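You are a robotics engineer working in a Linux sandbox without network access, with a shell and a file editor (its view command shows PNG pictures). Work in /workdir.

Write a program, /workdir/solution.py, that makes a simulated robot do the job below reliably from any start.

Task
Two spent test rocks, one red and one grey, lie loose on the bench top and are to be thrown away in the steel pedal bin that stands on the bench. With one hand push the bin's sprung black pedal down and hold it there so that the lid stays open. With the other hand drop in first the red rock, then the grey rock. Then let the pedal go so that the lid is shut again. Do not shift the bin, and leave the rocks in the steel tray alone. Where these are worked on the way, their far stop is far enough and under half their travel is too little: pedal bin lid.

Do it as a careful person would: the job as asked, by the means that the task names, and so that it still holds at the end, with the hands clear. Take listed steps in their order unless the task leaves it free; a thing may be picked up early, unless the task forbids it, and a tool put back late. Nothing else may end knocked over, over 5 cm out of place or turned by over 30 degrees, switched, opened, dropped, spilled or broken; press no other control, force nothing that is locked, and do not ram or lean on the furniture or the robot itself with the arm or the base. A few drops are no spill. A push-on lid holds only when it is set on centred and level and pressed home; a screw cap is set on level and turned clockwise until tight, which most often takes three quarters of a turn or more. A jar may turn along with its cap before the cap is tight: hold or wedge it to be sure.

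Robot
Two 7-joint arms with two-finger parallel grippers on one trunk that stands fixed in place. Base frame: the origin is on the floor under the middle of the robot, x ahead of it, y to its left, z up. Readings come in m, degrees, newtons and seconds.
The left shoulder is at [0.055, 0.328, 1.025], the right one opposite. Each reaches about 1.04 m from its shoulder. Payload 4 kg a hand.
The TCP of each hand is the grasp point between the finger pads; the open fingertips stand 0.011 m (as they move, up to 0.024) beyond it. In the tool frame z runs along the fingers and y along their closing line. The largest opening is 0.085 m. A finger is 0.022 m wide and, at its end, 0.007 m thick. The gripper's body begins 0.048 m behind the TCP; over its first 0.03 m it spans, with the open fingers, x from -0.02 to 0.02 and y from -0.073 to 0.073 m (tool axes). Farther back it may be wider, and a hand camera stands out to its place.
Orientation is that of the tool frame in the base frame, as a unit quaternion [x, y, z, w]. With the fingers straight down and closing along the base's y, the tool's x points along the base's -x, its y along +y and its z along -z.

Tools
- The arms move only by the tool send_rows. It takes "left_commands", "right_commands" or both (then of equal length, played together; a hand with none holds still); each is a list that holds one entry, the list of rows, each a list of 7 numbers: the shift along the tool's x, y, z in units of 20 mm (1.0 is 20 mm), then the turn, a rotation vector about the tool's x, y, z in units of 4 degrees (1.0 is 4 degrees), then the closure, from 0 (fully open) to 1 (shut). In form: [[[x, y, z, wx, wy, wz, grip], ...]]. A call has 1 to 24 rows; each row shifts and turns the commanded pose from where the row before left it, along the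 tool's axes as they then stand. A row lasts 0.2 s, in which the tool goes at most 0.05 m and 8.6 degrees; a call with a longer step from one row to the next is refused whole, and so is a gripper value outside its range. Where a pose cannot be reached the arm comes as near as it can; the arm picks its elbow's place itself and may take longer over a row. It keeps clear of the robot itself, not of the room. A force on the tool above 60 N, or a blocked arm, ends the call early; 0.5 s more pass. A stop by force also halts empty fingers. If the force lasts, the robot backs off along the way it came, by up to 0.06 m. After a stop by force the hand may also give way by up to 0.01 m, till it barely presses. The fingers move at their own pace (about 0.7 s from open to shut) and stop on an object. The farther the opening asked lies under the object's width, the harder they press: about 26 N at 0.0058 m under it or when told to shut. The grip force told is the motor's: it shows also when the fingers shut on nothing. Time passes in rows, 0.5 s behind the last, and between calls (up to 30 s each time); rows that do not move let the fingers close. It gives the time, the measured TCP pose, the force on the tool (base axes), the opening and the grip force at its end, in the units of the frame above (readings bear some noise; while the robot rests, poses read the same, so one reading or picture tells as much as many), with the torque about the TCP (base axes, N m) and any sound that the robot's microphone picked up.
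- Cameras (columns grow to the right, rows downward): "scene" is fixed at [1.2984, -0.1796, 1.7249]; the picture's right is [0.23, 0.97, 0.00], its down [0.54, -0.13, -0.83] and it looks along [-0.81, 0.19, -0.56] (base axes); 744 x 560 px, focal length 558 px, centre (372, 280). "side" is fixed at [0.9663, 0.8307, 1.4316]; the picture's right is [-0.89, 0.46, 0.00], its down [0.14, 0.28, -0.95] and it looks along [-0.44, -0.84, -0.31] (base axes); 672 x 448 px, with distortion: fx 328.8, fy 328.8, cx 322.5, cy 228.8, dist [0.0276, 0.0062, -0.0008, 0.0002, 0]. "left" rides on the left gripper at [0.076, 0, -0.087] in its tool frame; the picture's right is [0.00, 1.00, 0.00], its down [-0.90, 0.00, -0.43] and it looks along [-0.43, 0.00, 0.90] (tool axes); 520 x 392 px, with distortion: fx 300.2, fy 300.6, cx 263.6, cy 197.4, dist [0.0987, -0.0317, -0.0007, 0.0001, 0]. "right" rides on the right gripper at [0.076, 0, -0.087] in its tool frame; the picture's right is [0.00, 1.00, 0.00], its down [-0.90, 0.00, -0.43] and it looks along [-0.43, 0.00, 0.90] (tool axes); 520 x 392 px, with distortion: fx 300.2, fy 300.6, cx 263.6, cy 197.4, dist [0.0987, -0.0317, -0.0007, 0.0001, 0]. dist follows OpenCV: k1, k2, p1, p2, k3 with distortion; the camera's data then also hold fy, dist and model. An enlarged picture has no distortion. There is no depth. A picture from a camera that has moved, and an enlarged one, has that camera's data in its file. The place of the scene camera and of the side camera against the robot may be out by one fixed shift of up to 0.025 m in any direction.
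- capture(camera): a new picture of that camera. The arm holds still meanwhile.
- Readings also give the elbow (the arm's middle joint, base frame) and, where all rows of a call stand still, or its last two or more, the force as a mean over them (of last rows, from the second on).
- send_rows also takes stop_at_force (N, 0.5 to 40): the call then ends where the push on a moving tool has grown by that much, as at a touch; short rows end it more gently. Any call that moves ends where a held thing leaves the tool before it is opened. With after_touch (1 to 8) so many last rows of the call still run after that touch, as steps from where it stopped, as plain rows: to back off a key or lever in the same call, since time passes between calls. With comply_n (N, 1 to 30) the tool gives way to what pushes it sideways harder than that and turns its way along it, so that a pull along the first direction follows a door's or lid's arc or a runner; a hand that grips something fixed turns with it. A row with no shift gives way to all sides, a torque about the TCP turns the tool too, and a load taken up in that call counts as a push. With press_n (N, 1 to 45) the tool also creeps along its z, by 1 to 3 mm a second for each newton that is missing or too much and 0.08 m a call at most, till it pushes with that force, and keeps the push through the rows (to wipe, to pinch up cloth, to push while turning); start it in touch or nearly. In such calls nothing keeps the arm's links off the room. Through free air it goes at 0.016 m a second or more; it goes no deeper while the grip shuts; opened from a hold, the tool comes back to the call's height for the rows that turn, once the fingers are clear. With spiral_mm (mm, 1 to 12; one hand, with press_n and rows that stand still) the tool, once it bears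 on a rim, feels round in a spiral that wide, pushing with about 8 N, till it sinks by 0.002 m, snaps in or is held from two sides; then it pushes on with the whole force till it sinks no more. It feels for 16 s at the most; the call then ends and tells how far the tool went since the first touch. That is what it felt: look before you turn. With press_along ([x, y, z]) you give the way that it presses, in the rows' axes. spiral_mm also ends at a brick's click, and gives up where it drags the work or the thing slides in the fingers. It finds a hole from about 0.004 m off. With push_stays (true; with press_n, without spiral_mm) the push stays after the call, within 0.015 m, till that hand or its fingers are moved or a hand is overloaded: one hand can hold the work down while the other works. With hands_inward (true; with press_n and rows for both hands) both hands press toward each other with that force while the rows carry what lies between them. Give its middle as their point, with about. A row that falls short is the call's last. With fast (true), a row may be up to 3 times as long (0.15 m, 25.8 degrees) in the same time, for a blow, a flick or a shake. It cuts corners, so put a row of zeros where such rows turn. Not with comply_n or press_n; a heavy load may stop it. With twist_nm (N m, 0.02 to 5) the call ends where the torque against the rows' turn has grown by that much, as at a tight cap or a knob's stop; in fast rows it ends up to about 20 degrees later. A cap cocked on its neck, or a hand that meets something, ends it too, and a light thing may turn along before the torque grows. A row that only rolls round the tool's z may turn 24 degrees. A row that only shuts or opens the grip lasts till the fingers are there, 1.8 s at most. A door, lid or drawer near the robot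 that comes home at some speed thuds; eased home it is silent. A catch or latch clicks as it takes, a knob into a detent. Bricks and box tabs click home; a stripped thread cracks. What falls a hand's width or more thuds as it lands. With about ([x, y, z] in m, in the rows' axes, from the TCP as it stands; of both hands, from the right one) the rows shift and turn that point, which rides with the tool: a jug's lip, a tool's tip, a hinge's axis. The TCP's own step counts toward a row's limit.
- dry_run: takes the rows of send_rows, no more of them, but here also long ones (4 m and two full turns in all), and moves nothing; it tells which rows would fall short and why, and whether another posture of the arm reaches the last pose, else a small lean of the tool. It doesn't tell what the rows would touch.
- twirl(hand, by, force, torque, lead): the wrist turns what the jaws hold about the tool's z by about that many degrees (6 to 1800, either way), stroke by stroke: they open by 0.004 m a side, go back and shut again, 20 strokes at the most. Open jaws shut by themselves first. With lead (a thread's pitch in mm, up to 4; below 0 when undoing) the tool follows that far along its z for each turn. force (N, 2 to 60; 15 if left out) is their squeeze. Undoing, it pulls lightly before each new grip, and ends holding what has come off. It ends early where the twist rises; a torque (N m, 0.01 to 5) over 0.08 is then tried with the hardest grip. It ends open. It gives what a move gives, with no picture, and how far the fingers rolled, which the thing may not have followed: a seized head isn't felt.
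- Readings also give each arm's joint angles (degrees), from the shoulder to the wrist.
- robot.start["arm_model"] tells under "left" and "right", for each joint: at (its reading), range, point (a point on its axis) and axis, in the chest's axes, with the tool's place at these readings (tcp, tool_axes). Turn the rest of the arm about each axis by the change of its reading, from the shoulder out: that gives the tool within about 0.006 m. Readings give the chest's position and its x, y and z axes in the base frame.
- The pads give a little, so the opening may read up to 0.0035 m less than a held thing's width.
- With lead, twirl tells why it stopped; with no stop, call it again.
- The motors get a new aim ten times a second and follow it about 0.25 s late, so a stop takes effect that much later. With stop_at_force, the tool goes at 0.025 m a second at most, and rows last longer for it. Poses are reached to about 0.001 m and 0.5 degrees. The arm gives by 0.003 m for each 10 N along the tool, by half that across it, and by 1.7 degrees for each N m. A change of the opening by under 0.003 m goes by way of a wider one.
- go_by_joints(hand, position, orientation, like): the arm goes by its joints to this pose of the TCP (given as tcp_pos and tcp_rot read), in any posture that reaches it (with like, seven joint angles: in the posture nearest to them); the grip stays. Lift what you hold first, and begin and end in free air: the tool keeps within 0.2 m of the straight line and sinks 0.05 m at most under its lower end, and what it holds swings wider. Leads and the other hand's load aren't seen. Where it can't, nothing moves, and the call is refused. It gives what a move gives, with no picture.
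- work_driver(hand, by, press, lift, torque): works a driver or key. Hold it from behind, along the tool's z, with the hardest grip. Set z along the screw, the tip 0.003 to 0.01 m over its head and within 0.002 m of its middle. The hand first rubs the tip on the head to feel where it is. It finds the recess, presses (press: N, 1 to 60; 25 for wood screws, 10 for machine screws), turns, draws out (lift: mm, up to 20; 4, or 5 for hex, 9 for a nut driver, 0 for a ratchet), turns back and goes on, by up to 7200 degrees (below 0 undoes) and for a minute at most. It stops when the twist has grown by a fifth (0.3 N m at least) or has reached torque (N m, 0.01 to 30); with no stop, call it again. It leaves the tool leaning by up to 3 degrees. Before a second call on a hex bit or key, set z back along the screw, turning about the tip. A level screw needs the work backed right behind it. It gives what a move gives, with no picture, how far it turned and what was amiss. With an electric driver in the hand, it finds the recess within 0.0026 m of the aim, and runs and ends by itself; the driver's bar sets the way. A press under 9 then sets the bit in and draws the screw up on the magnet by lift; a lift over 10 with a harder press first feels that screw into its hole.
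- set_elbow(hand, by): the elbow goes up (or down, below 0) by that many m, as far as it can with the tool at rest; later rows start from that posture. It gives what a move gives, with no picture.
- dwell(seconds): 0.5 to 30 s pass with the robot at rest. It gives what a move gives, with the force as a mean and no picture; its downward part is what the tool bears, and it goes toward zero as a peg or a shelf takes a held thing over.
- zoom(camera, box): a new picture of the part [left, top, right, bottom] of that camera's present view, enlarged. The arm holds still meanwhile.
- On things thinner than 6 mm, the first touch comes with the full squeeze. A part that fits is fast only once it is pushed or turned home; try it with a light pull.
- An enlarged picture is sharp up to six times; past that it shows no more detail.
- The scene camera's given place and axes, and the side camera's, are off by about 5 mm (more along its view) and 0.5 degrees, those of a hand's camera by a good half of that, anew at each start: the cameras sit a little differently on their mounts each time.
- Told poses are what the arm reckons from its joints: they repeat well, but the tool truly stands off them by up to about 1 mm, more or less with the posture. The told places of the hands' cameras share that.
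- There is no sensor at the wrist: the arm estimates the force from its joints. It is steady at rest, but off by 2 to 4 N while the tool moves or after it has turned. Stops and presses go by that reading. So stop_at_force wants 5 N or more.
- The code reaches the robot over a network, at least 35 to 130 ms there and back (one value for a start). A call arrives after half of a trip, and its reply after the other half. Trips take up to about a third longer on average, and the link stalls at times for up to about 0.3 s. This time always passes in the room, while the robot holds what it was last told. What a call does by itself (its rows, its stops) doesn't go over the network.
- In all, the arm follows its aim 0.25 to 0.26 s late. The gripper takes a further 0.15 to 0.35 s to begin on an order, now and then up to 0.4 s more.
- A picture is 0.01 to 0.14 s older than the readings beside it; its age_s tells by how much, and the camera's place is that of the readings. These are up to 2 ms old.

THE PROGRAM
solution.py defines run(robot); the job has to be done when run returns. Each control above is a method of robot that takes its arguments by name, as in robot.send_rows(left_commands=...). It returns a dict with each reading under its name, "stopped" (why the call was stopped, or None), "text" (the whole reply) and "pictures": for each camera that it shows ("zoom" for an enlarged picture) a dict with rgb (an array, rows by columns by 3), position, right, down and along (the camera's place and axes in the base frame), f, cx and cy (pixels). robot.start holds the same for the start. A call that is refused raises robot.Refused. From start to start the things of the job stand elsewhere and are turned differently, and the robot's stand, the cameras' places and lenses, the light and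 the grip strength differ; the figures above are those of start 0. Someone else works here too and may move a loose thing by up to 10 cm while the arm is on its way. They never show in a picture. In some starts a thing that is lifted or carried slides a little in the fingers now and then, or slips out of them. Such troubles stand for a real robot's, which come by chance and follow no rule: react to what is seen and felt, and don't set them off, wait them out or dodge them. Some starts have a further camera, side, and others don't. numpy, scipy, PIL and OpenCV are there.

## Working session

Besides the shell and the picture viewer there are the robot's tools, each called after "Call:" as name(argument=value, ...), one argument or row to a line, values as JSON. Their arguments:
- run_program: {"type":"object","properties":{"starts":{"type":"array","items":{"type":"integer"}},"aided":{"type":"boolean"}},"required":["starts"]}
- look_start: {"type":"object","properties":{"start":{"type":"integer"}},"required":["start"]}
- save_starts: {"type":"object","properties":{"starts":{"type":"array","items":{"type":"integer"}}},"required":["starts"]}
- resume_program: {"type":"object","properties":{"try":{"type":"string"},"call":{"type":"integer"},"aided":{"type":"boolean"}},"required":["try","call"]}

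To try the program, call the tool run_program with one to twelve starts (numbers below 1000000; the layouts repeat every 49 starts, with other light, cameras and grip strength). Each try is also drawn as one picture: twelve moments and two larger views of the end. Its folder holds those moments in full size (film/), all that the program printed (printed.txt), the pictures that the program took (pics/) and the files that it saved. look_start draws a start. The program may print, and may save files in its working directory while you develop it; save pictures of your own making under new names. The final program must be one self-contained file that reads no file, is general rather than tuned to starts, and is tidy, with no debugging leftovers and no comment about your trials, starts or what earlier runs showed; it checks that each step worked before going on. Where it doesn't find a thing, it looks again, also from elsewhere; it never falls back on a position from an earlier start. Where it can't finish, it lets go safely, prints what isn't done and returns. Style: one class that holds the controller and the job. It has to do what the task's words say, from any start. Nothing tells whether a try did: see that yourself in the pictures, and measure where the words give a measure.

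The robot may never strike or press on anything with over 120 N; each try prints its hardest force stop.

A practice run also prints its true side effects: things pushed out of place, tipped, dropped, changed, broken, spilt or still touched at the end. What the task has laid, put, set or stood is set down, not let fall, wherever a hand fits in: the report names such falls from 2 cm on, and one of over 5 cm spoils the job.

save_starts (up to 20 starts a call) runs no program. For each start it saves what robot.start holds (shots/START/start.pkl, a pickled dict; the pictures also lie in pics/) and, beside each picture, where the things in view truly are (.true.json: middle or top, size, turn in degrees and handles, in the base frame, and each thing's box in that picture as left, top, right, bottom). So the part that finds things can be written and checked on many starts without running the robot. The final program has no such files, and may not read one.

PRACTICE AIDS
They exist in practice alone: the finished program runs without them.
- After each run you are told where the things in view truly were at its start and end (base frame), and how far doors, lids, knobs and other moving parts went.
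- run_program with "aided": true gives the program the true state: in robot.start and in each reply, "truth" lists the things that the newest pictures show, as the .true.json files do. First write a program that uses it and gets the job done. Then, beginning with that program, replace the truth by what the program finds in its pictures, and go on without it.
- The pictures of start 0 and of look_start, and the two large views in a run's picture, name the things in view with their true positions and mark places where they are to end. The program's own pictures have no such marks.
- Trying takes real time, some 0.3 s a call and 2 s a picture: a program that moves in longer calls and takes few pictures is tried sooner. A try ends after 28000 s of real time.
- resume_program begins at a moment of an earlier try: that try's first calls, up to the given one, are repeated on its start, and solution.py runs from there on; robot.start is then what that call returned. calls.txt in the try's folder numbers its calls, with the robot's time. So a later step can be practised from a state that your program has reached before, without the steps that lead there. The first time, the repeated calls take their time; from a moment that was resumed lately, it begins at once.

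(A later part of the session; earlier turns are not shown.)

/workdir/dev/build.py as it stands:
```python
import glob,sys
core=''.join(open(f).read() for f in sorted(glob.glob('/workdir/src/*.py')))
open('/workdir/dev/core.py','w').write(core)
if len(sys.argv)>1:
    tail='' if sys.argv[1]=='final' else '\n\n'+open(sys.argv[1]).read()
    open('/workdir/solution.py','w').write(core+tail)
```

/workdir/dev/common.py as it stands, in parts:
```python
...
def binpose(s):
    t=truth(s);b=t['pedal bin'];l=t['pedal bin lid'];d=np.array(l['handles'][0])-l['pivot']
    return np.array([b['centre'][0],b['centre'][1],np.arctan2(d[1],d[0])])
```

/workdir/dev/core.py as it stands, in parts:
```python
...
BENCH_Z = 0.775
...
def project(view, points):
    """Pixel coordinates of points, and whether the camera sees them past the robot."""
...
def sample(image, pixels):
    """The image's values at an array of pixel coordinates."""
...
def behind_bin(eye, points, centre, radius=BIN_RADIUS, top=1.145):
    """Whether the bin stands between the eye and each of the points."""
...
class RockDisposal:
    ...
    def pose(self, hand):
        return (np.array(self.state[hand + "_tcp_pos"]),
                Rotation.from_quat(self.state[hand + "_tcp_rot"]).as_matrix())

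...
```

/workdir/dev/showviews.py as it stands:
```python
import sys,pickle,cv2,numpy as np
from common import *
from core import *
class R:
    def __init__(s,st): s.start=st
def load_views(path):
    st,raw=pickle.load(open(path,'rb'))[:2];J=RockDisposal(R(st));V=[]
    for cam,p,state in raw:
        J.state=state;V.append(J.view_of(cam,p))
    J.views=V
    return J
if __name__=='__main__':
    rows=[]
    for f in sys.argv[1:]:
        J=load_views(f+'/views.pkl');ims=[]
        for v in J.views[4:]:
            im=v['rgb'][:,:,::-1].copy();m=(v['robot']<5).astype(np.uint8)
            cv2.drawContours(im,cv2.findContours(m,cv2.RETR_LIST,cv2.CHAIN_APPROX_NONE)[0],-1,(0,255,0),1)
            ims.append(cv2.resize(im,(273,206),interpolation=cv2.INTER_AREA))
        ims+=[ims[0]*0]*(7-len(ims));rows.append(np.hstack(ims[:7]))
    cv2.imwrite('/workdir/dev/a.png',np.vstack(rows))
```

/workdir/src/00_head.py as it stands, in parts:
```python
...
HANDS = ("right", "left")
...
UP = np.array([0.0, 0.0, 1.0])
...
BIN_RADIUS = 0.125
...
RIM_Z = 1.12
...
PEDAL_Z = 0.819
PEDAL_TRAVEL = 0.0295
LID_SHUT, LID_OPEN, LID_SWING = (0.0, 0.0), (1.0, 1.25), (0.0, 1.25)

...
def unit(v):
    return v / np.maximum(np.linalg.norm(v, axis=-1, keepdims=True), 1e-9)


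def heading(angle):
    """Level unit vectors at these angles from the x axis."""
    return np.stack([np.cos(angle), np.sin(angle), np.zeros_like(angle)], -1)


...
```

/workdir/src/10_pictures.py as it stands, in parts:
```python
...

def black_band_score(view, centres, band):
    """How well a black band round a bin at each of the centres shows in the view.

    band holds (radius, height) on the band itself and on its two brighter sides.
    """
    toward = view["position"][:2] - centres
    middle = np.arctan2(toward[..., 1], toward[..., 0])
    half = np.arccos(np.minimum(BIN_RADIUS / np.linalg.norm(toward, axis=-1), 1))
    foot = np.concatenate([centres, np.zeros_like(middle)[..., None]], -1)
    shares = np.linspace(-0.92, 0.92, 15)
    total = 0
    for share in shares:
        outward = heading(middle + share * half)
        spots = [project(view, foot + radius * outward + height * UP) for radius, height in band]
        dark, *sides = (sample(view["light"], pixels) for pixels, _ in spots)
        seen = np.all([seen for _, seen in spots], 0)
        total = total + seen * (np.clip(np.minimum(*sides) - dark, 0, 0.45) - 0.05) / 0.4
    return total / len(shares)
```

Call:
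run_program(
  starts=[63,65,68,70,72,73,74,75,78,79,83,86],
)

```text
start 63: the program ran to its end; ended at 40 s after 28 calls; force stops 0; side effects: none; picture: runs/007_start63/film.png
truly, at the start (base frame, m): pedal bin lid middle [0.624, 0.058, 1.138], turned to -0.0 degrees (shut 0.0, open 94.0); test rock middle [0.493, 0.302, 0.789], turned -125.0 degrees; pedal bin middle [0.624, 0.059, 0.947], turned -24.0 degrees; test rock middle [0.4, 0.361, 0.789], turned 144.0 degrees; soil tamper middle [0.69, 0.315, 0.842], turned -90.0 degrees; pedal middle [0.562, -0.078, 0.814], turned to -0.0 degrees (shut 0.0, open 6.0)
truly, at the end (base frame, m): pedal bin lid middle [0.624, 0.058, 1.138], turned to -0.0 degrees (shut 0.0, open 94.0); test rock middle [0.493, 0.302, 0.789], turned -125.0 degrees; pedal bin middle [0.624, 0.059, 0.947], turned -24.0 degrees; test rock middle [0.4, 0.361, 0.789], turned 144.0 degrees; soil tamper middle [0.69, 0.315, 0.842], turned -90.0 degrees
truly, parts that move: pedal bin lid turns from 0 (shut) to 94 (open) degrees: -0 at the start, -0 to -0 on the way, -0 at the end; pedal turns from 0 (shut) to 6 (open) degrees: -0 at the start, -0 to -0 on the way, -0 at the end
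bin [0.626 0.06 ] lead 2.35
20 legs [(44.0, 3.3, 3.1, True), (3.0, 3.3, 0.7, True), (34.0, 6.5, 2.9, True), (12.0, 7.6, 1.2, True), (26.0, 9.2, 2.0, True), (9.0, 9.2, 0.8, True), (32.0, 5.6, 2.7, True), (19.0, 4.2, 1.8, True), (2.0, 2.7, 1.0, True), (22.0, 3.5, 2.4, True), (3.0, 3.5, 0.7, True)]

start 65: the program ran to its end; ended at 42 s after 27 calls; force stops 0; side effects: none; picture: runs/007_start65/film.png
truly, at the start (base frame, m): pedal bin lid middle [0.738, -0.151, 1.138], turned to -0.0 degrees (shut 0.0, open 94.0); test rock middle [0.661, 0.015, 0.789], turned 100.0 degrees; pedal bin middle [0.738, -0.15, 0.947], turned 0.0 degrees; test rock middle [0.611, 0.199, 0.789], turned 132.0 degrees
truly, at the end (base frame, m): pedal bin lid middle [0.738, -0.151, 1.138], turned to -0.0 degrees (shut 0.0, open 94.0); test rock middle [0.661, 0.015, 0.789], turned 100.0 degrees; pedal bin middle [0.738, -0.15, 0.947], turned 0.0 degrees; test rock middle [0.611, 0.199, 0.789], turned 132.0 degrees; soil tamper middle [0.808, 0.13, 0.842], turned -90.0 degrees
truly, parts that move: pedal bin lid turns from 0 (shut) to 94 (open) degrees: -0 at the start, -0 to -0 on the way, -0 at the end; pedal turns from 0 (shut) to 6 (open) degrees: -0 at the start, -0 to -0 on the way, -0 at the end
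bin [ 0.734 -0.15 ] lead 2.74
19 legs [(31.0, 6.7, 2.4, True), (38.0, 5.0, 3.0, True), (43.0, 3.0, 2.5, True), (24.0, 3.0, 2.0, True), (25.0, 3.0, 2.3, True), (24.0, 2.7, 2.2, True), (3.0, 2.7, 0.9, True), (54.0, 4.2, 3.6, True), (4.0, 4.2, 0.8, True)]

start 68: the program ran to its end; ended at 35 s after 21 calls; force stops 0; side effects: none; picture: runs/007_start68/film.png
truly, at the start (base frame, m): pedal bin lid middle [0.679, -0.281, 1.138], turned to -0.0 degrees (shut 0.0, open 94.0); test rock middle [0.497, 0.195, 0.789], turned 175.0 degrees; pedal bin middle [0.678, -0.28, 0.947], turned 45.0 degrees; test rock middle [0.619, 0.303, 0.789], turned -26.0 degrees
truly, at the end (base frame, m): pedal bin lid middle [0.679, -0.281, 1.138], turned to -0.0 degrees (shut 0.0, open 94.0); test rock middle [0.497, 0.195, 0.789], turned 175.0 degrees; pedal bin middle [0.678, -0.28, 0.947], turned 45.0 degrees; test rock middle [0.619, 0.303, 0.789], turned -26.0 degrees; soil tamper middle [0.74, 0.023, 0.842], turned -90.0 degrees; sleeved rod middle [0.91, 0.05, 0.855], turned -40.0 degrees
truly, parts that move: pedal bin lid turns from 0 (shut) to 94 (open) degrees: -0 at the start, -0 to -0 on the way, -0 at the end
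bin [ 0.68  -0.282] lead 3.61
13 legs [(48.0, 3.0, 3.2, True), (38.0, 3.2, 2.4, True)]

start 70: the program ran to its end; ended at 35 s after 23 calls; force stops 0; side effects: none; picture: runs/007_start70/film.png
truly, at the start (base frame, m): pedal bin lid middle [0.614, -0.101, 1.138], turned to -0.0 degrees (shut 0.0, open 94.0); test rock middle [0.632, 0.088, 0.789], turned 3.0 degrees; pedal bin middle [0.614, -0.1, 0.947], turned 0.0 degrees; test rock middle [0.62, 0.351, 0.789], turned -39.0 degrees; pedal middle [0.614, -0.25, 0.814], turned to -0.0 degrees (shut 0.0, open 6.0)
truly, at the end (base frame, m): pedal bin lid middle [0.614, -0.101, 1.138], turned to -0.0 degrees (shut 0.0, open 94.0); test rock middle [0.632, 0.088, 0.789], turned 3.0 degrees; pedal bin middle [0.614, -0.1, 0.947], turned 0.0 degrees; test rock middle [0.62, 0.351, 0.789], turned -39.0 degrees; soil tamper middle [0.684, 0.18, 0.842], turned -90.0 degrees
truly, parts that move: pedal bin lid turns from 0 (shut) to 94 (open) degrees: -0 at the start, -0 to -0 on the way, -0 at the end; pedal turns from 0 (shut) to 6 (open) degrees: -0 at the start, -0 to -0 on the way, -0 at the end
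bin [ 0.62  -0.102] lead 3.59
15 legs [(51.0, 3.2, 3.2, True), (3.0, 3.2, 0.9, True), (35.0, 2.9, 2.7, True), (21.0, 3.4, 2.0, True), (21.0, 3.5, 1.9, True), (21.0, 2.7, 1.8, True)]

start 72: the program ran to its end; ended at 39 s after 26 calls; force stops 0; side effects: none; picture: runs/007_start72/film.png
truly, at the start (base frame, m): pedal bin lid middle [0.713, -0.101, 1.138], turned to -0.0 degrees (shut 0.0, open 94.0); test rock middle [0.641, 0.068, 0.789], turned 62.0 degrees; pedal bin middle [0.713, -0.1, 0.947], turned 0.0 degrees; test rock middle [0.818, 0.314, 0.789], turned 172.0 degrees
truly, at the end (base frame, m): pedal bin lid middle [0.713, -0.101, 1.138], turned to -0.0 degrees (shut 0.0, open 94.0); test rock middle [0.641, 0.068, 0.789], turned 62.0 degrees; pedal bin middle [0.713, -0.1, 0.947], turned 0.0 degrees; test rock middle [0.818, 0.314, 0.789], turned 172.0 degrees; soil tamper middle [0.783, 0.18, 0.842], turned -90.0 degrees
truly, parts that move: pedal bin lid turns from 0 (shut) to 94 (open) degrees: -0 at the start, -0 to -0 on the way, -0 at the end; pedal turns from 0 (shut) to 6 (open) degrees: -0 at the start, -0 to -0 on the way, -0 at the end
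bin [ 0.716 -0.096] lead 3.46
18 legs [(36.0, 4.3, 3.0, True), (4.0, 4.3, 0.8, True), (37.0, 3.0, 2.4, True), (33.0, 2.8, 2.5, True), (31.0, 5.0, 2.4, True), (5.0, 5.1, 0.8, True), (28.0, 7.1, 2.2, True), (7.0, 7.1, 0.8, True)]

start 73: the program ran to its end; ended at 35 s after 23 calls; force stops 0; side effects: none; picture: runs/007_start73/film.png
truly, at the start (base frame, m): pedal bin lid middle [0.624, -0.204, 1.138], turned to -0.0 degrees (shut 0.0, open 94.0); test rock middle [0.42, -0.175, 0.789], turned -132.0 degrees; pedal bin middle [0.625, -0.204, 0.947], turned -88.0 degrees; test rock middle [0.506, 0.08, 0.789], turned -64.0 degrees; pedal middle [0.475, -0.208, 0.814], turned to -0.0 degrees (shut 0.0, open 6.0)
truly, at the end (base frame, m): pedal bin lid middle [0.624, -0.204, 1.138], turned to -0.0 degrees (shut 0.0, open 94.0); test rock middle [0.42, -0.175, 0.789], turned -132.0 degrees; pedal bin middle [0.625, -0.204, 0.947], turned -88.0 degrees; test rock middle [0.506, 0.08, 0.789], turned -64.0 degrees; soil tamper middle [0.69, 0.019, 0.842], turned -90.0 degrees
truly, parts that move: pedal bin lid turns from 0 (shut) to 94 (open) degrees: -0 at the start, -0 to -0 on the way, -0 at the end; pedal turns from 0 (shut) to 6 (open) degrees: -0 at the start, -0 to -0 on the way, -0 at the end
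bin [ 0.626 -0.198] lead 3.49
15 legs [(55.0, 5.0, 3.4, True), (5.0, 5.0, 0.7, True), (34.0, 2.7, 3.1, True), (4.0, 2.8, 0.9, True), (3.0, 2.7, 0.8, True), (30.0, 3.0, 2.3, True), (33.0, 3.2, 2.1, True)]

start 74: the program ran to its end; ended at 39 s after 24 calls; force stops 0; side effects: none; picture: runs/007_start74/film.png
truly, at the start (base frame, m): pedal bin lid middle [0.686, -0.274, 1.138], turned to -0.0 degrees (shut 0.0, open 94.0); test rock middle [0.656, 0.079, 0.789], turned -91.0 degrees; pedal bin middle [0.685, -0.274, 0.947], turned 82.0 degrees; test rock middle [0.5, 0.311, 0.789], turned -161.0 degrees; soil tamper middle [0.582, 0.13, 0.842], turned -90.0 degrees
truly, at the end (base frame, m): pedal bin lid middle [0.686, -0.274, 1.138], turned to -0.0 degrees (shut 0.0, open 94.0); test rock middle [0.656, 0.079, 0.789], turned -91.0 degrees; pedal bin middle [0.685, -0.274, 0.947], turned 82.0 degrees; test rock middle [0.5, 0.311, 0.789], turned -161.0 degrees; soil tamper middle [0.582, 0.13, 0.842], turned -90.0 degrees; sleeved rod middle [0.91, 0.05, 0.855], turned -40.0 degrees
truly, parts that move: pedal bin lid turns from 0 (shut) to 94 (open) degrees: -0 at the start, -0 to -0 on the way, -0 at the end
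bin [ 0.686 -0.27 ] lead 3.54
16 legs [(12.0, 2.6, 1.2, True), (47.0, 3.6, 3.4, True), (46.0, 4.2, 3.2, True), (4.0, 4.2, 0.8, True)]

start 75: the program ran to its end; ended at 27 s after 16 calls; force stops 0; side effects: none; picture: runs/007_start75/film.png
truly, at the start (base frame, m): pedal bin lid middle [0.689, -0.224, 1.138], turned to -0.0 degrees (shut 0.0, open 94.0); test rock middle [0.861, 0.056, 0.789], turned 93.0 degrees; pedal bin middle [0.689, -0.225, 0.947], turned 147.0 degrees; test rock middle [0.813, 0.269, 0.789], turned -169.0 degrees
truly, at the end (base frame, m): pedal bin lid middle [0.689, -0.224, 1.138], turned to -0.0 degrees (shut 0.0, open 94.0); test rock middle [0.861, 0.056, 0.789], turned 93.0 degrees; pedal bin middle [0.689, -0.225, 0.947], turned 147.0 degrees; test rock middle [0.813, 0.269, 0.789], turned -169.0 degrees; pedal middle [0.77, -0.099, 0.814], turned to -0.0 degrees (shut 0.0, open 6.0)
truly, parts that move: pedal bin lid turns from 0 (shut) to 94 (open) degrees: -0 at the start, -0 to -0 on the way, -0 at the end; bench scale tare button slides from 0 (shut) to 2 (open) mm: -0 at the start, -0 to -0 on the way, -0 at the end; pedal turns from 0 (shut) to 6 (open) degrees: -0 at the start, -0 to -0 on the way, -0 at the end
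bin [ 0.692 -0.228] lead 3.96
8 legs [(49.0, 2.7, 5.2, True), (3.0, 2.8, 0.7, True)]

start 78: the program ran to its end; ended at 38 s after 24 calls; force stops 0; side effects: none; picture: runs/007_start78/film.png
truly, at the start (base frame, m): pedal bin lid middle [0.676, -0.221, 1.138], turned to -0.0 degrees (shut 0.0, open 94.0); test rock middle [0.604, 0.079, 0.789], turned 103.0 degrees; pedal bin middle [0.675, -0.221, 0.947], turned 84.0 degrees; test rock middle [0.652, 0.207, 0.789], turned -73.0 degrees
truly, at the end (base frame, m): pedal bin lid middle [0.676, -0.221, 1.138], turned to -0.0 degrees (shut 0.0, open 94.0); test rock middle [0.604, 0.079, 0.789], turned 103.0 degrees; pedal bin middle [0.675, -0.221, 0.947], turned 84.0 degrees; test rock middle [0.652, 0.207, 0.789], turned -73.0 degrees; soil tamper middle [0.74, 0.079, 0.842], turned -90.0 degrees; sleeved rod middle [0.91, 0.1, 0.855], turned -40.0 degrees
truly, parts that move: pedal bin lid turns from 0 (shut) to 94 (open) degrees: -0 at the start, -0 to -0 on the way, -0 at the end
bin [ 0.674 -0.222] lead 3.59
16 legs [(54.0, 4.0, 3.4, True), (4.0, 4.0, 0.8, True), (31.0, 2.7, 2.2, True), (56.0, 3.3, 3.6, True), (3.0, 3.4, 0.7, True), (43.0, 7.5, 3.3, True), (41.0, 8.6, 2.9, True), (9.0, 8.6, 0.8, True)]

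start 79: the program ran to its end; ended at 40 s after 27 calls; force stops 0; side effects: none; picture: runs/007_start79/film.png
truly, at the start (base frame, m): pedal bin lid middle [0.683, -0.15, 1.138], turned to -0.0 degrees (shut 0.0, open 94.0); test rock middle [0.464, 0.202, 0.789], turned 164.0 degrees; pedal bin middle [0.682, -0.151, 0.947], turned 120.0 degrees; test rock middle [0.516, 0.35, 0.789], turned 105.0 degrees
truly, at the end (base frame, m): pedal bin lid middle [0.683, -0.15, 1.138], turned to -0.0 degrees (shut 0.0, open 94.0); test rock middle [0.464, 0.202, 0.789], turned 164.0 degrees; pedal bin middle [0.682, -0.151, 0.947], turned 120.0 degrees; test rock middle [0.516, 0.35, 0.789], turned 105.0 degrees; soil tamper middle [0.686, 0.18, 0.842], turned -90.0 degrees
truly, parts that move: pedal bin lid turns from 0 (shut) to 94 (open) degrees: -0 at the start, -0 to -0 on the way, -0 at the end
bin [ 0.686 -0.15 ] lead 4.02
19 legs [(28.0, 3.8, 2.4, True), (4.0, 3.8, 0.8, True), (37.0, 4.1, 2.7, True), (41.0, 2.7, 2.4, True), (15.0, 3.0, 1.9, True), (35.0, 3.5, 2.6, True), (3.0, 3.6, 0.8, True), (30.0, 2.6, 2.6, True), (3.0, 2.6, 0.8, True), (36.0, 5.1, 3.1, True), (34.0, 11.3, 2.5, True), (11.0, 11.3, 0.8, True)]

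start 83: the program ran to its end; ended at 38 s after 26 calls; force stops 0; side effects: none; picture: runs/007_start83/film.png
truly, at the start (base frame, m): pedal bin lid middle [0.641, -0.229, 1.138], turned to -0.0 degrees (shut 0.0, open 94.0); test rock middle [0.535, 0.142, 0.789], turned -115.0 degrees; pedal bin middle [0.64, -0.23, 0.947], turned 119.0 degrees; test rock middle [0.609, 0.261, 0.789], turned -59.0 degrees
truly, at the end (base frame, m): pedal bin lid middle [0.641, -0.229, 1.138], turned to -0.0 degrees (shut 0.0, open 94.0); test rock middle [0.535, 0.142, 0.789], turned -115.0 degrees; pedal bin middle [0.64, -0.23, 0.947], turned 119.0 degrees; test rock middle [0.609, 0.261, 0.789], turned -59.0 degrees; soil tamper middle [0.728, 0.18, 0.842], turned -90.0 degrees; sleeved rod middle [0.86, 0.1, 0.855], turned -40.0 degrees
truly, parts that move: pedal bin lid turns from 0 (shut) to 94 (open) degrees: -0 at the start, -0 to -0 on the way, -0 at the end; pedal turns from 0 (shut) to 6 (open) degrees: -0 at the start, -0 to -0 on the way, -0 at the end
bin [ 0.644 -0.228] lead 3.13
18 legs [(26.0, 2.6, 2.0, True), (43.0, 5.3, 3.2, True), (5.0, 5.4, 0.8, True), (41.0, 4.2, 2.9, True), (4.0, 4.3, 0.8, True), (30.0, 7.2, 2.8, True), (31.0, 10.9, 2.3, True), (11.0, 10.9, 0.8, True)]

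start 86: the program ran to its end; ended at 37 s after 24 calls; force stops 0; side effects: none; picture: runs/007_start86/film.png
truly, at the start (base frame, m): pedal bin lid middle [0.765, -0.07, 1.138], turned to -0.0 degrees (shut 0.0, open 94.0); test rock middle [0.573, 0.08, 0.789], turned -111.0 degrees; pedal bin middle [0.765, -0.071, 0.947], turned 168.0 degrees; test rock middle [0.678, 0.341, 0.789], turned -128.0 degrees
truly, at the end (base frame, m): pedal bin lid middle [0.765, -0.07, 1.138], turned to -0.0 degrees (shut 0.0, open 94.0); test rock middle [0.573, 0.08, 0.789], turned -111.0 degrees; pedal bin middle [0.765, -0.071, 0.947], turned 168.0 degrees; test rock middle [0.678, 0.341, 0.789], turned -128.0 degrees; soil tamper middle [0.687, 0.13, 0.842], turned -90.0 degrees; pedal middle [0.795, 0.076, 0.814], turned to -0.0 degrees (shut 0.0, open 6.0)
truly, parts that move: pedal bin lid turns from 0 (shut) to 94 (open) degrees: -0 at the start, -0 to -0 on the way, -0 at the end; pedal turns from 0 (shut) to 6 (open) degrees: -0 at the start, -0 to -0 on the way, -0 at the end
bin [ 0.77  -0.066] lead 3.78
16 legs [(36.0, 3.2, 2.6, True), (34.0, 2.8, 2.4, True), (37.0, 4.2, 2.5, True), (41.0, 3.0, 2.5, True), (18.0, 3.0, 2.1, True), (33.0, 4.3, 2.4, True), (4.0, 4.3, 0.8, True)]
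```

```bash
cd /workdir/dev && export OMP_NUM_THREADS=1 OPENBLAS_NUM_THREADS=1 && python3 showviews.py ../runs/007_start{63,70,73,74,75,79}
```

```text
(no output)
```

View /workdir/dev/a.png

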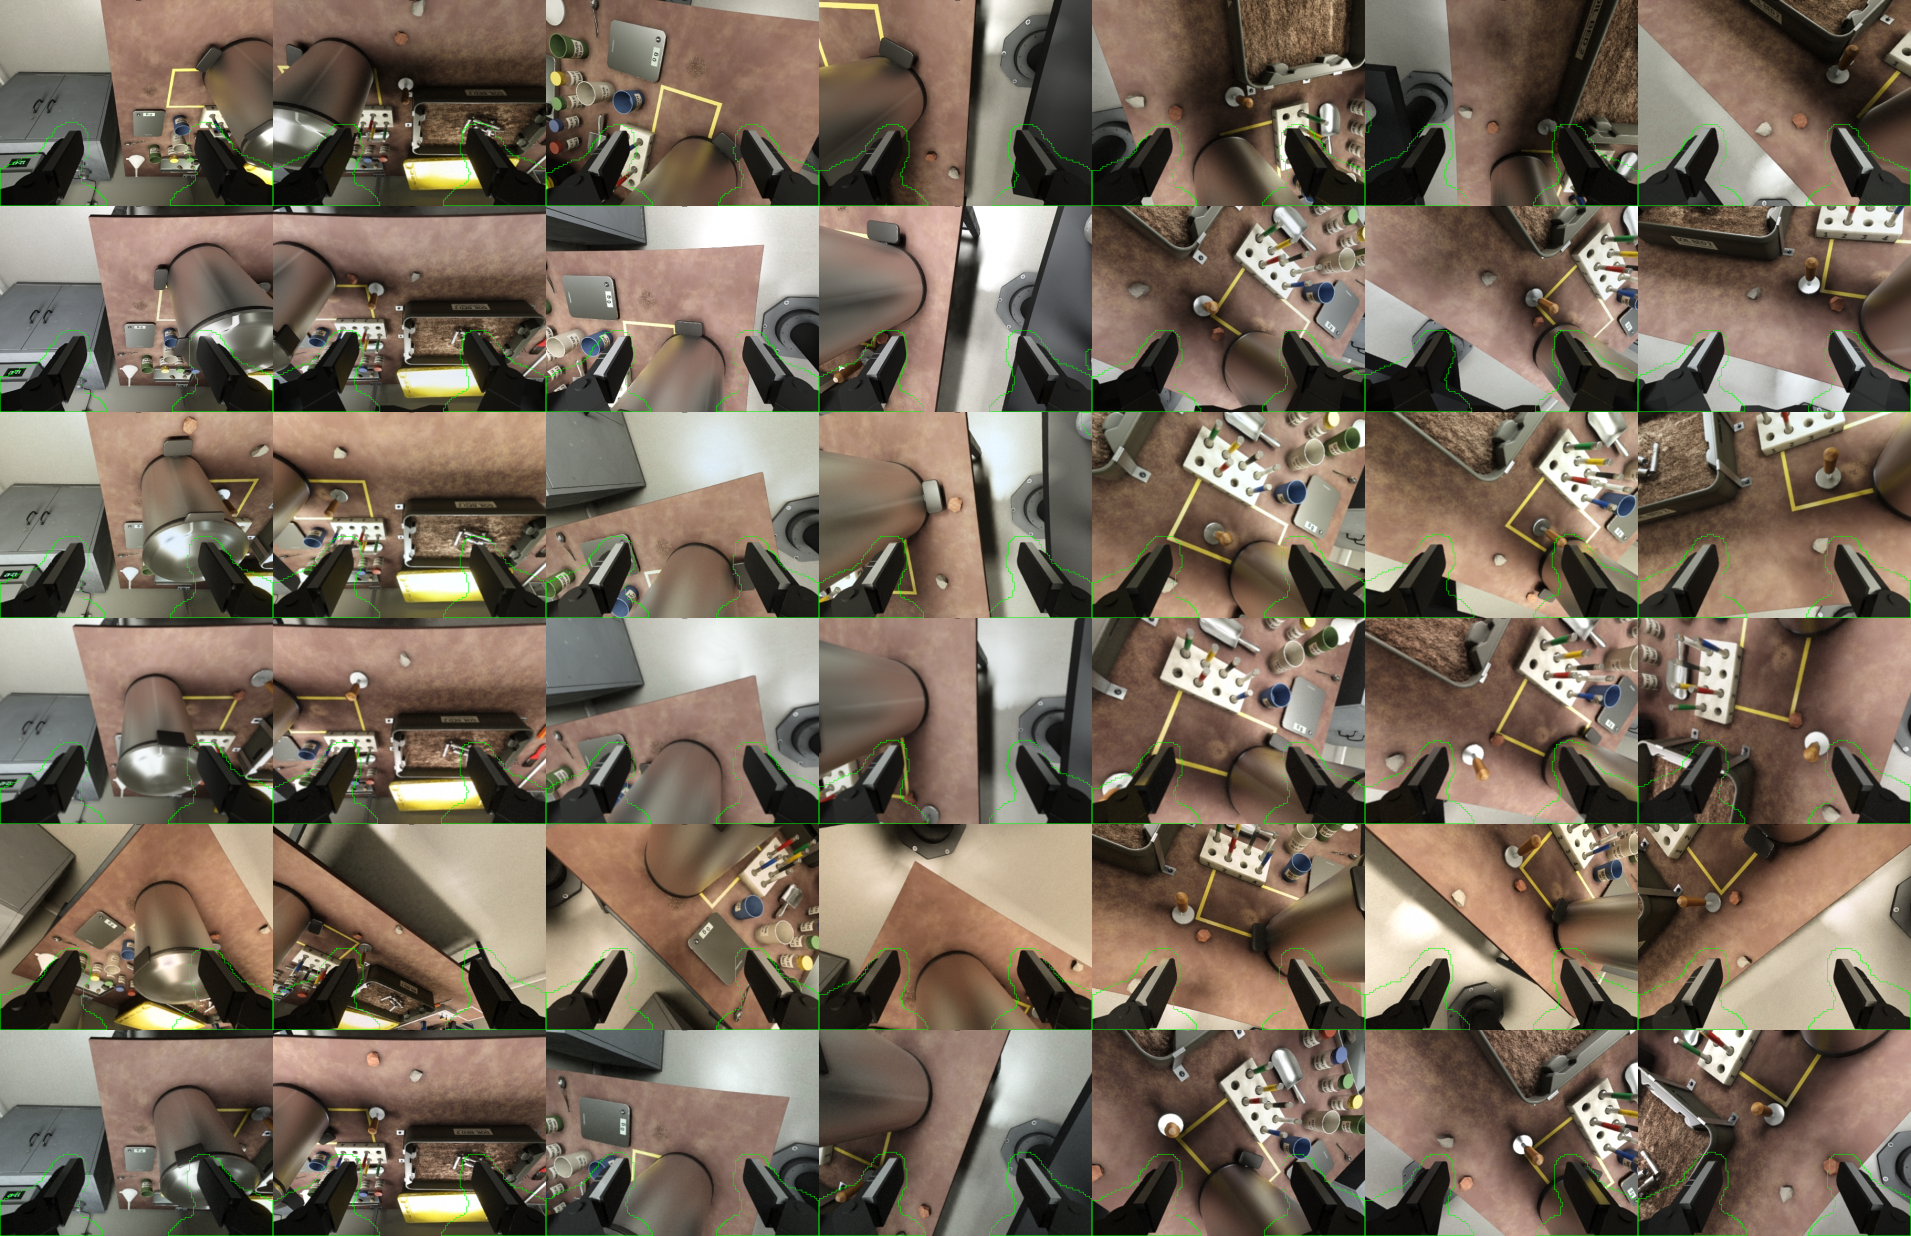

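```bash
cd /workdir/dev && export OMP_NUM_THREADS=1 OPENBLAS_NUM_THREADS=1 && cat > tintv.py <<'E'
import sys
from showviews import *
rows=[]
for a in sys.argv[1:]:
    d,k=a.split(':');f=glob.glob(f'../runs/00[567]_start{d}/views.pkl')[0];J=load_views(f);v=J.views[int(k)];b=binpose(int(d)%49)
    g=np.stack(np.meshgrid(np.arange(-.45,.45,.01),np.arange(-.45,.45,.01)),-1).reshape(-1,2);P=np.c_[g+b[:2],np.full(len(g),BENCH_Z)]
    px,seen=project(v,P);seen&=~behind_bin(v['position'],P,b)&(np.hypot(*g.T)<.4)
    t=sample(v['tint'],px)[seen];t=t[t[:,0]>.15];m=np.median(t,0);print(a,m.round(2),np.percentile(t,[16,84],axis=0).round(2).tolist())
    D=v['tint']-m
    c=lambda x:cv2.applyColorMap(np.clip(128+x*400,0,255).astype(np.uint8),cv2.COLORMAP_JET)
    rows.append(np.hstack([v['rgb'][:,:,::-1],c(D[...,0]),c(D[...,1])]))
cv2.imwrite('a.png',np.vstack(rows))
E
python3 tintv.py 63:9 70:8 75:8 73:10
```

```text
63:9 [0.23 0.16] [[0.19, 0.12], [0.27, 0.23]]
70:8 [0.22 0.12] [[0.17, 0.09], [0.27, 0.17]]
75:8 [0.29 0.23] [[0.24, 0.2], [0.33, 0.27]]
73:10 [0.26 0.21] [[0.22, 0.18], [0.3, 0.24]]
```

View /workdir/dev/a.png

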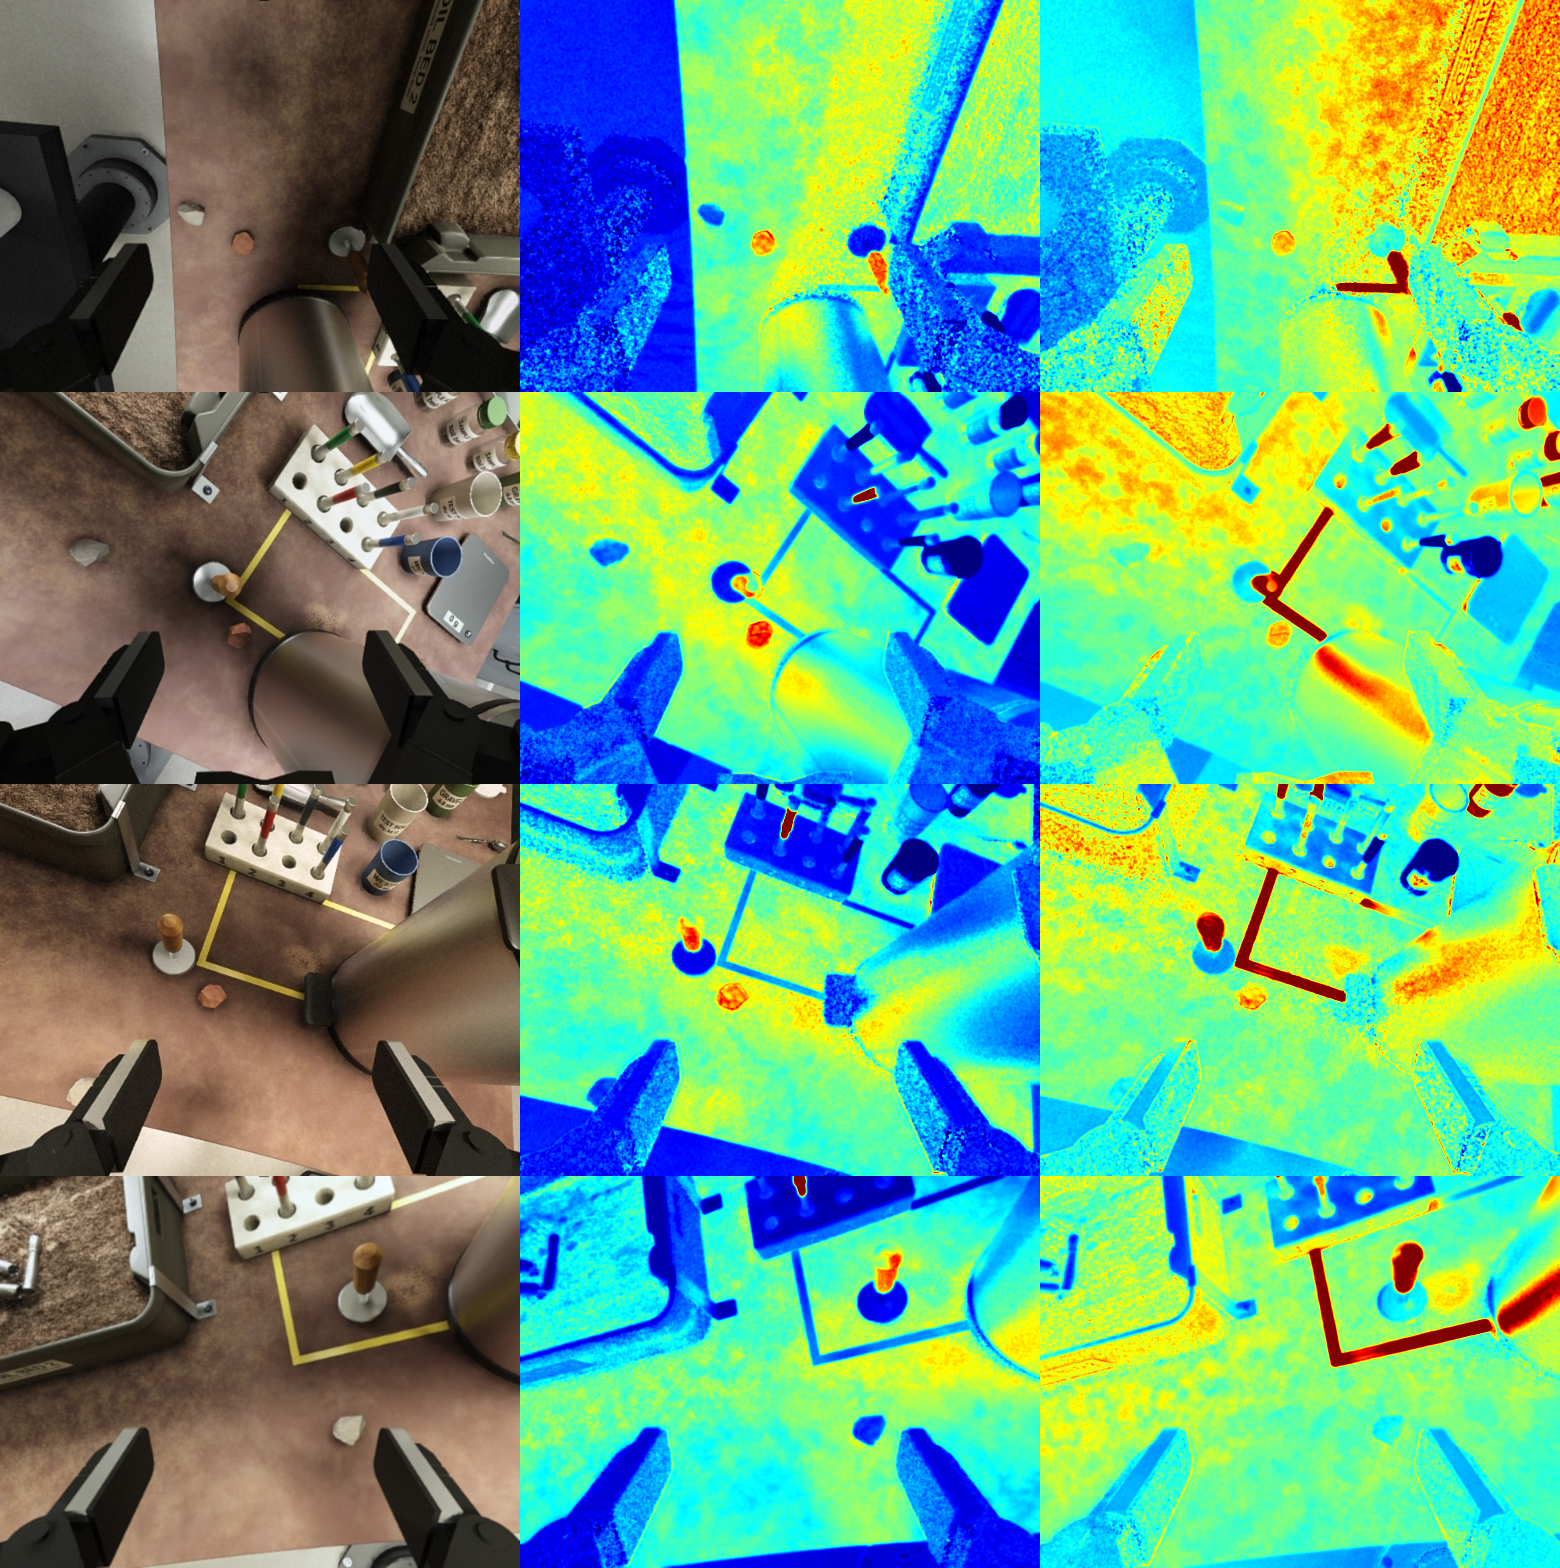

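```bash
cd /workdir && python3 - <<'E'
import re
p='src/10_pictures.py';s=open(p).read()
s=s[:s.index('def black_band_score')]
s+='''def black_band_score(view, centres, band):
    """How well a black band round a bin at each of the centres shows in the view.

    band holds (radius, height) on the band itself, then on its brighter sides.
    """
    toward = view["position"][:2] - centres
    middle = np.arctan2(toward[..., 1], toward[..., 0])
    half = np.arccos(np.minimum(BIN_RADIUS / np.linalg.norm(toward, axis=-1), 1))
    foot = np.concatenate([centres, np.zeros_like(middle)[..., None]], -1)
    shares = np.linspace(-0.92, 0.92, 15)
    total = 0
    for share in shares:
        outward = heading(middle + share * half)
        spots = [project(view, foot + radius * outward + height * UP) for radius, height in band]
        dark, *sides = (sample(view["light"], pixels) for pixels, _ in spots)
        seen = np.all([seen for _, seen in spots], 0)
        total = total + seen * (np.clip(np.min(sides, 0) - dark, 0, 0.45) - 0.05) / 0.4
    return total / len(shares)


def plate_score(view, poses, plate, margin):
    """How well a colourless plate that juts from a bin at each pose shows against the bench.

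    Gives the mean match along its three free edges, and the share of them that is in sight.
    """
    near, far, half, low, high = plate
    edge = [(far, y, 1, 0) for y in np.linspace(-0.75 * half, 0.75 * half, 8)]
    edge += [(x, side * half, 0, side) for side in (-1, 1) for x in np.linspace(near, far - 0.008, 5)]
    x, y, out, aside = np.array(edge).T[..., None]
    ahead, left = heading(poses[:, None, 2]), heading(poses[:, None, 2] + np.pi / 2)
    points = poses[:, None] * [1, 1, 0] + x * ahead + y * left
    normals = out * ahead + aside * left
    points[..., 2] = np.where(((view["position"] - points) * normals).sum(-1) > 0, low, high)
    (inner, seen), (outer, also_seen) = (project(view, points + side * margin * normals) for side in (-1, 1))
    seen &= also_seen & ~behind_bin(view["position"], points, poses[:, None], top=RIM_Z)
    redder = sample(view["tint"], outer)[..., 0] - sample(view["tint"], inner)[..., 0]
    return (seen * (np.clip(redder, -0.03, 0.2) - 0.03) / 0.17).mean(1), seen.mean(1)


def hinge_score(view, poses):
    """How well the black hinge block shows on the back of a bin at each pose."""
    def darkness(spots):
        turn, radius, height = np.array(spots).T
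        outward = heading(poses[:, None, 2] + np.pi + turn)
        points = poses[:, None] * [1, 1, 0] + radius[:, None] * outward + height[:, None] * UP
        pixels, seen = project(view, points)
        seen &= (unit(view["position"] - points) * outward).sum(-1) > 0.15
        return -sample(view["light"], pixels).mean(1), seen.all(1)

    block, seen = darkness([(turn, 0.137, z) for turn in (-0.15, 0, 0.15) for z in (1.092, 1.105)])
    for side in (-1, 1):
        wall, also_seen = darkness([(side * turn, 0.122, 1.08) for turn in (0.36, 0.46)])
        block, seen = (block, seen) if False else (block, seen & also_seen)
        least = block - wall if side < 0 else np.minimum(least, block - wall)
    return seen * (np.clip(least, 0, 0.6) - 0.1) / 0.5
'''
open(p,'w').write(s)
p='src/00_head.py';s=open(p).read()
s=s.replace('''LID_SHUT,''','''PEDAL_PLATE = (0.136, 0.176, 0.045, 0.809, PEDAL_Z)  # from x, to x, half width, from z, to z
LID_TAB = (0.128, 0.148, 0.036, 1.123, 1.128)
LID_SHUT,''',1)
open(p,'w').write(s)
E
python3 dev/build.py && cd dev && cat > surveys.py <<'E'
from showviews import *
FILES=sorted(glob.glob('/workdir/runs/00[567]_start*/views.pkl'),key=lambda f:int(f.split('start')[1].split('/')[0])%49)
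def num(f): return int(f.split('start')[1].split('/')[0])
def wrap(a): return (a+np.pi)%(2*np.pi)-np.pi
E
cat > face.py <<'E'
from surveys import *
for f in FILES:
    J=load_views(f);s=num(f)%49;b=binpose(s);V=[v for v in J.views if v['camera'] in HANDS]
    A=np.radians(np.arange(0,360,2.));out=[]
    c=b[:2]+np.random.default_rng(s).normal(size=2)*.004
    P=np.c_[np.tile(c,(len(A),1)),A]
    S=[sum(plate_score(v,P,PEDAL_PLATE,.009)[0] for v in V),sum(plate_score(v,P,LID_TAB,.007)[0] for v in V),sum(hinge_score(v,P) for v in V)]
    S.append(S[0]+S[1]+S[2])
    near=np.abs(wrap(A-b[2]))<.35
    print(s,'facing',round(np.degrees(b[2])),' | '.join('%4.0f %5.2f %5.2f'%(np.degrees(wrap(A[x.argmax()]-b[2])),x[near].max(),x[~near].max()) for x in S))
E
export OMP_NUM_THREADS=1 OPENBLAS_NUM_THREADS=1; time python3 face.py
```

```text
Traceback (most recent call last):
  File "/workdir/dev/face.py", line 7, in <module>
    S=[sum(plate_score(v,P,PEDAL_PLATE,.009)[0] for v in V),sum(plate_score(v,P,LID_TAB,.007)[0] for v in V),sum(hinge_score(v,P) for v in V)]
       ~~~^^^^^^^^^^^^^^^^^^^^^^^^^^^^^^^^^^^^^^^^^^^^^^^^^
  File "/workdir/dev/face.py", line 7, in <genexpr>
    S=[sum(plate_score(v,P,PEDAL_PLATE,.009)[0] for v in V),sum(plate_score(v,P,LID_TAB,.007)[0] for v in V),sum(hinge_score(v,P) for v in V)]
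           ~~~~~~~~~~~^^^^^^^^^^^^^^^^^^^^^^
  File "/workdir/dev/core.py", line 233, in plate_score
    seen &= also_seen & ~behind_bin(view["position"], points, poses[:, None], top=RIM_Z)
                         ~~~~~~~~~~^^^^^^^^^^^^^^^^^^^^^^^^^^^^^^^^^^^^^^^^^^^^^^^^^^^^^
  File "/workdir/dev/core.py", line 190, in behind_bin
    offset = (eye[..., :2] - centre[:2])
              ~~~~~~~~~~~~~^~~~~~~~~~~~
ValueError: operands could not be broadcast together with shapes (2,) (2,1,3) 

real	0m0.832s
user	0m0.575s
sys	0m0.135s
```

```bash
cd /workdir && sed -i 's/offset = (eye\[..., :2\] - centre\[:2\])/offset = eye[..., :2] - centre[..., :2]/' src/10_pictures.py && python3 dev/build.py && cd dev && export OMP_NUM_THREADS=1 OPENBLAS_NUM_THREADS=1; time python3 face.py
```

```text
0 facing -168    2  4.32  0.68 |  122  0.01  0.36 |  176  0.00  0.26 |    0  4.27  0.66
1 facing -133   -1  3.96  0.18 |  -77  0.12  0.57 |  141  0.00  0.05 |   -1  3.94  0.25
2 facing 79    1  4.27  0.50 | -143  0.06  0.49 |  -73  0.00  0.13 |    1  4.25  0.40
3 facing -90   -6  0.85  0.48 |  120  0.00  0.34 |   86  0.00  0.00 |   -6  0.83  0.41
4 facing 166    0  1.99  0.46 |   68  0.12  0.25 |   92  0.00  0.19 |    0  2.07  0.46
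5 facing 104   -0  4.77  0.10 | -172  0.02  0.28 |  -96  0.00  0.25 |   -0  4.75  0.10
6 facing -90   -2  1.92  0.95 |    8  0.20  0.12 |   98  0.00  0.00 |   -2  1.84  0.93
7 facing 176   -0  6.48  0.21 |  -24 -0.01  0.14 |  162  0.00  0.14 |   -0  6.36  0.21
8 facing 176   -2  3.31  0.34 |  118  0.16  0.30 | -162  0.00  0.11 |   -2  3.48  0.36
9 facing 174    0  4.06  0.21 |   -4  0.34  0.29 | -168  0.00  0.17 |    0  4.16  0.41
10 facing -165   -1  2.55  0.20 |  143  0.06  0.38 |  167  0.00  0.12 |   -1  2.50  0.42
11 facing -90    0  2.73  0.19 |   54 -0.10  0.26 |   86  0.00  0.16 |    0  2.62  0.29
12 facing 96    0  2.52  0.60 |  154 -0.00  0.29 |  -74  0.00  0.13 |    0  2.48  0.38
13 facing -97   -5  1.99  0.22 |   81  0.04  0.64 |   93  0.00  0.08 |   -5  1.90  0.43
14 facing -115   -1  3.38  0.14 |   11  0.20  0.04 |   95  0.00  0.48 |   -1  3.35  0.12
16 facing -90    0  2.80  0.46 | -136  0.24  0.25 |   12  0.98  0.08 |    0  3.00  0.47
19 facing -45   -1  1.34  0.16 |  -13  0.49  0.21 |   25  0.00  0.20 |   -1  1.56  0.25
21 facing -90    0  3.32  0.67 |   64 -0.06  0.17 |    6  0.91  0.30 |    0  3.28  0.57
23 facing -90    0  2.76  0.00 |   70 -0.04  0.15 |   10  1.00  0.17 |    0  2.59  0.00
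24 facing -178    0  3.26  0.17 |  -46  0.48  0.56 | -126  0.00  0.00 |   -2  3.63  0.14
25 facing -8   -0  1.52  0.08 |  -52 -0.04  0.59 |   -4  1.00  0.00 |   -2  2.34  0.26
26 facing 57    1  2.21  0.46 |  -87  0.17  0.43 |  -59  0.00  0.37 |    1  2.38  0.58
29 facing -6    4  1.40  0.11 |  130  0.31  0.35 |    0  1.00  0.30 |    2  2.41  0.27
30 facing 30   -0  1.23  0.18 |  -86  0.00  0.19 |   -6  0.95  0.00 |   -0  1.68  0.28
34 facing 29    3  1.73  0.35 | -153  0.13  0.30 |  -15  0.62  0.38 |    1  2.05  0.36
35 facing 6   -0  1.06  0.16 |  -72  0.00  0.36 |   -2  1.00  0.00 |   -0  1.98  0.12
37 facing 78    2  2.58  0.67 | -160  0.00  0.21 |  -78  0.00  0.00 |    2  2.58  0.67
real	0m7.550s
user	0m7.062s
sys	0m0.473s
```

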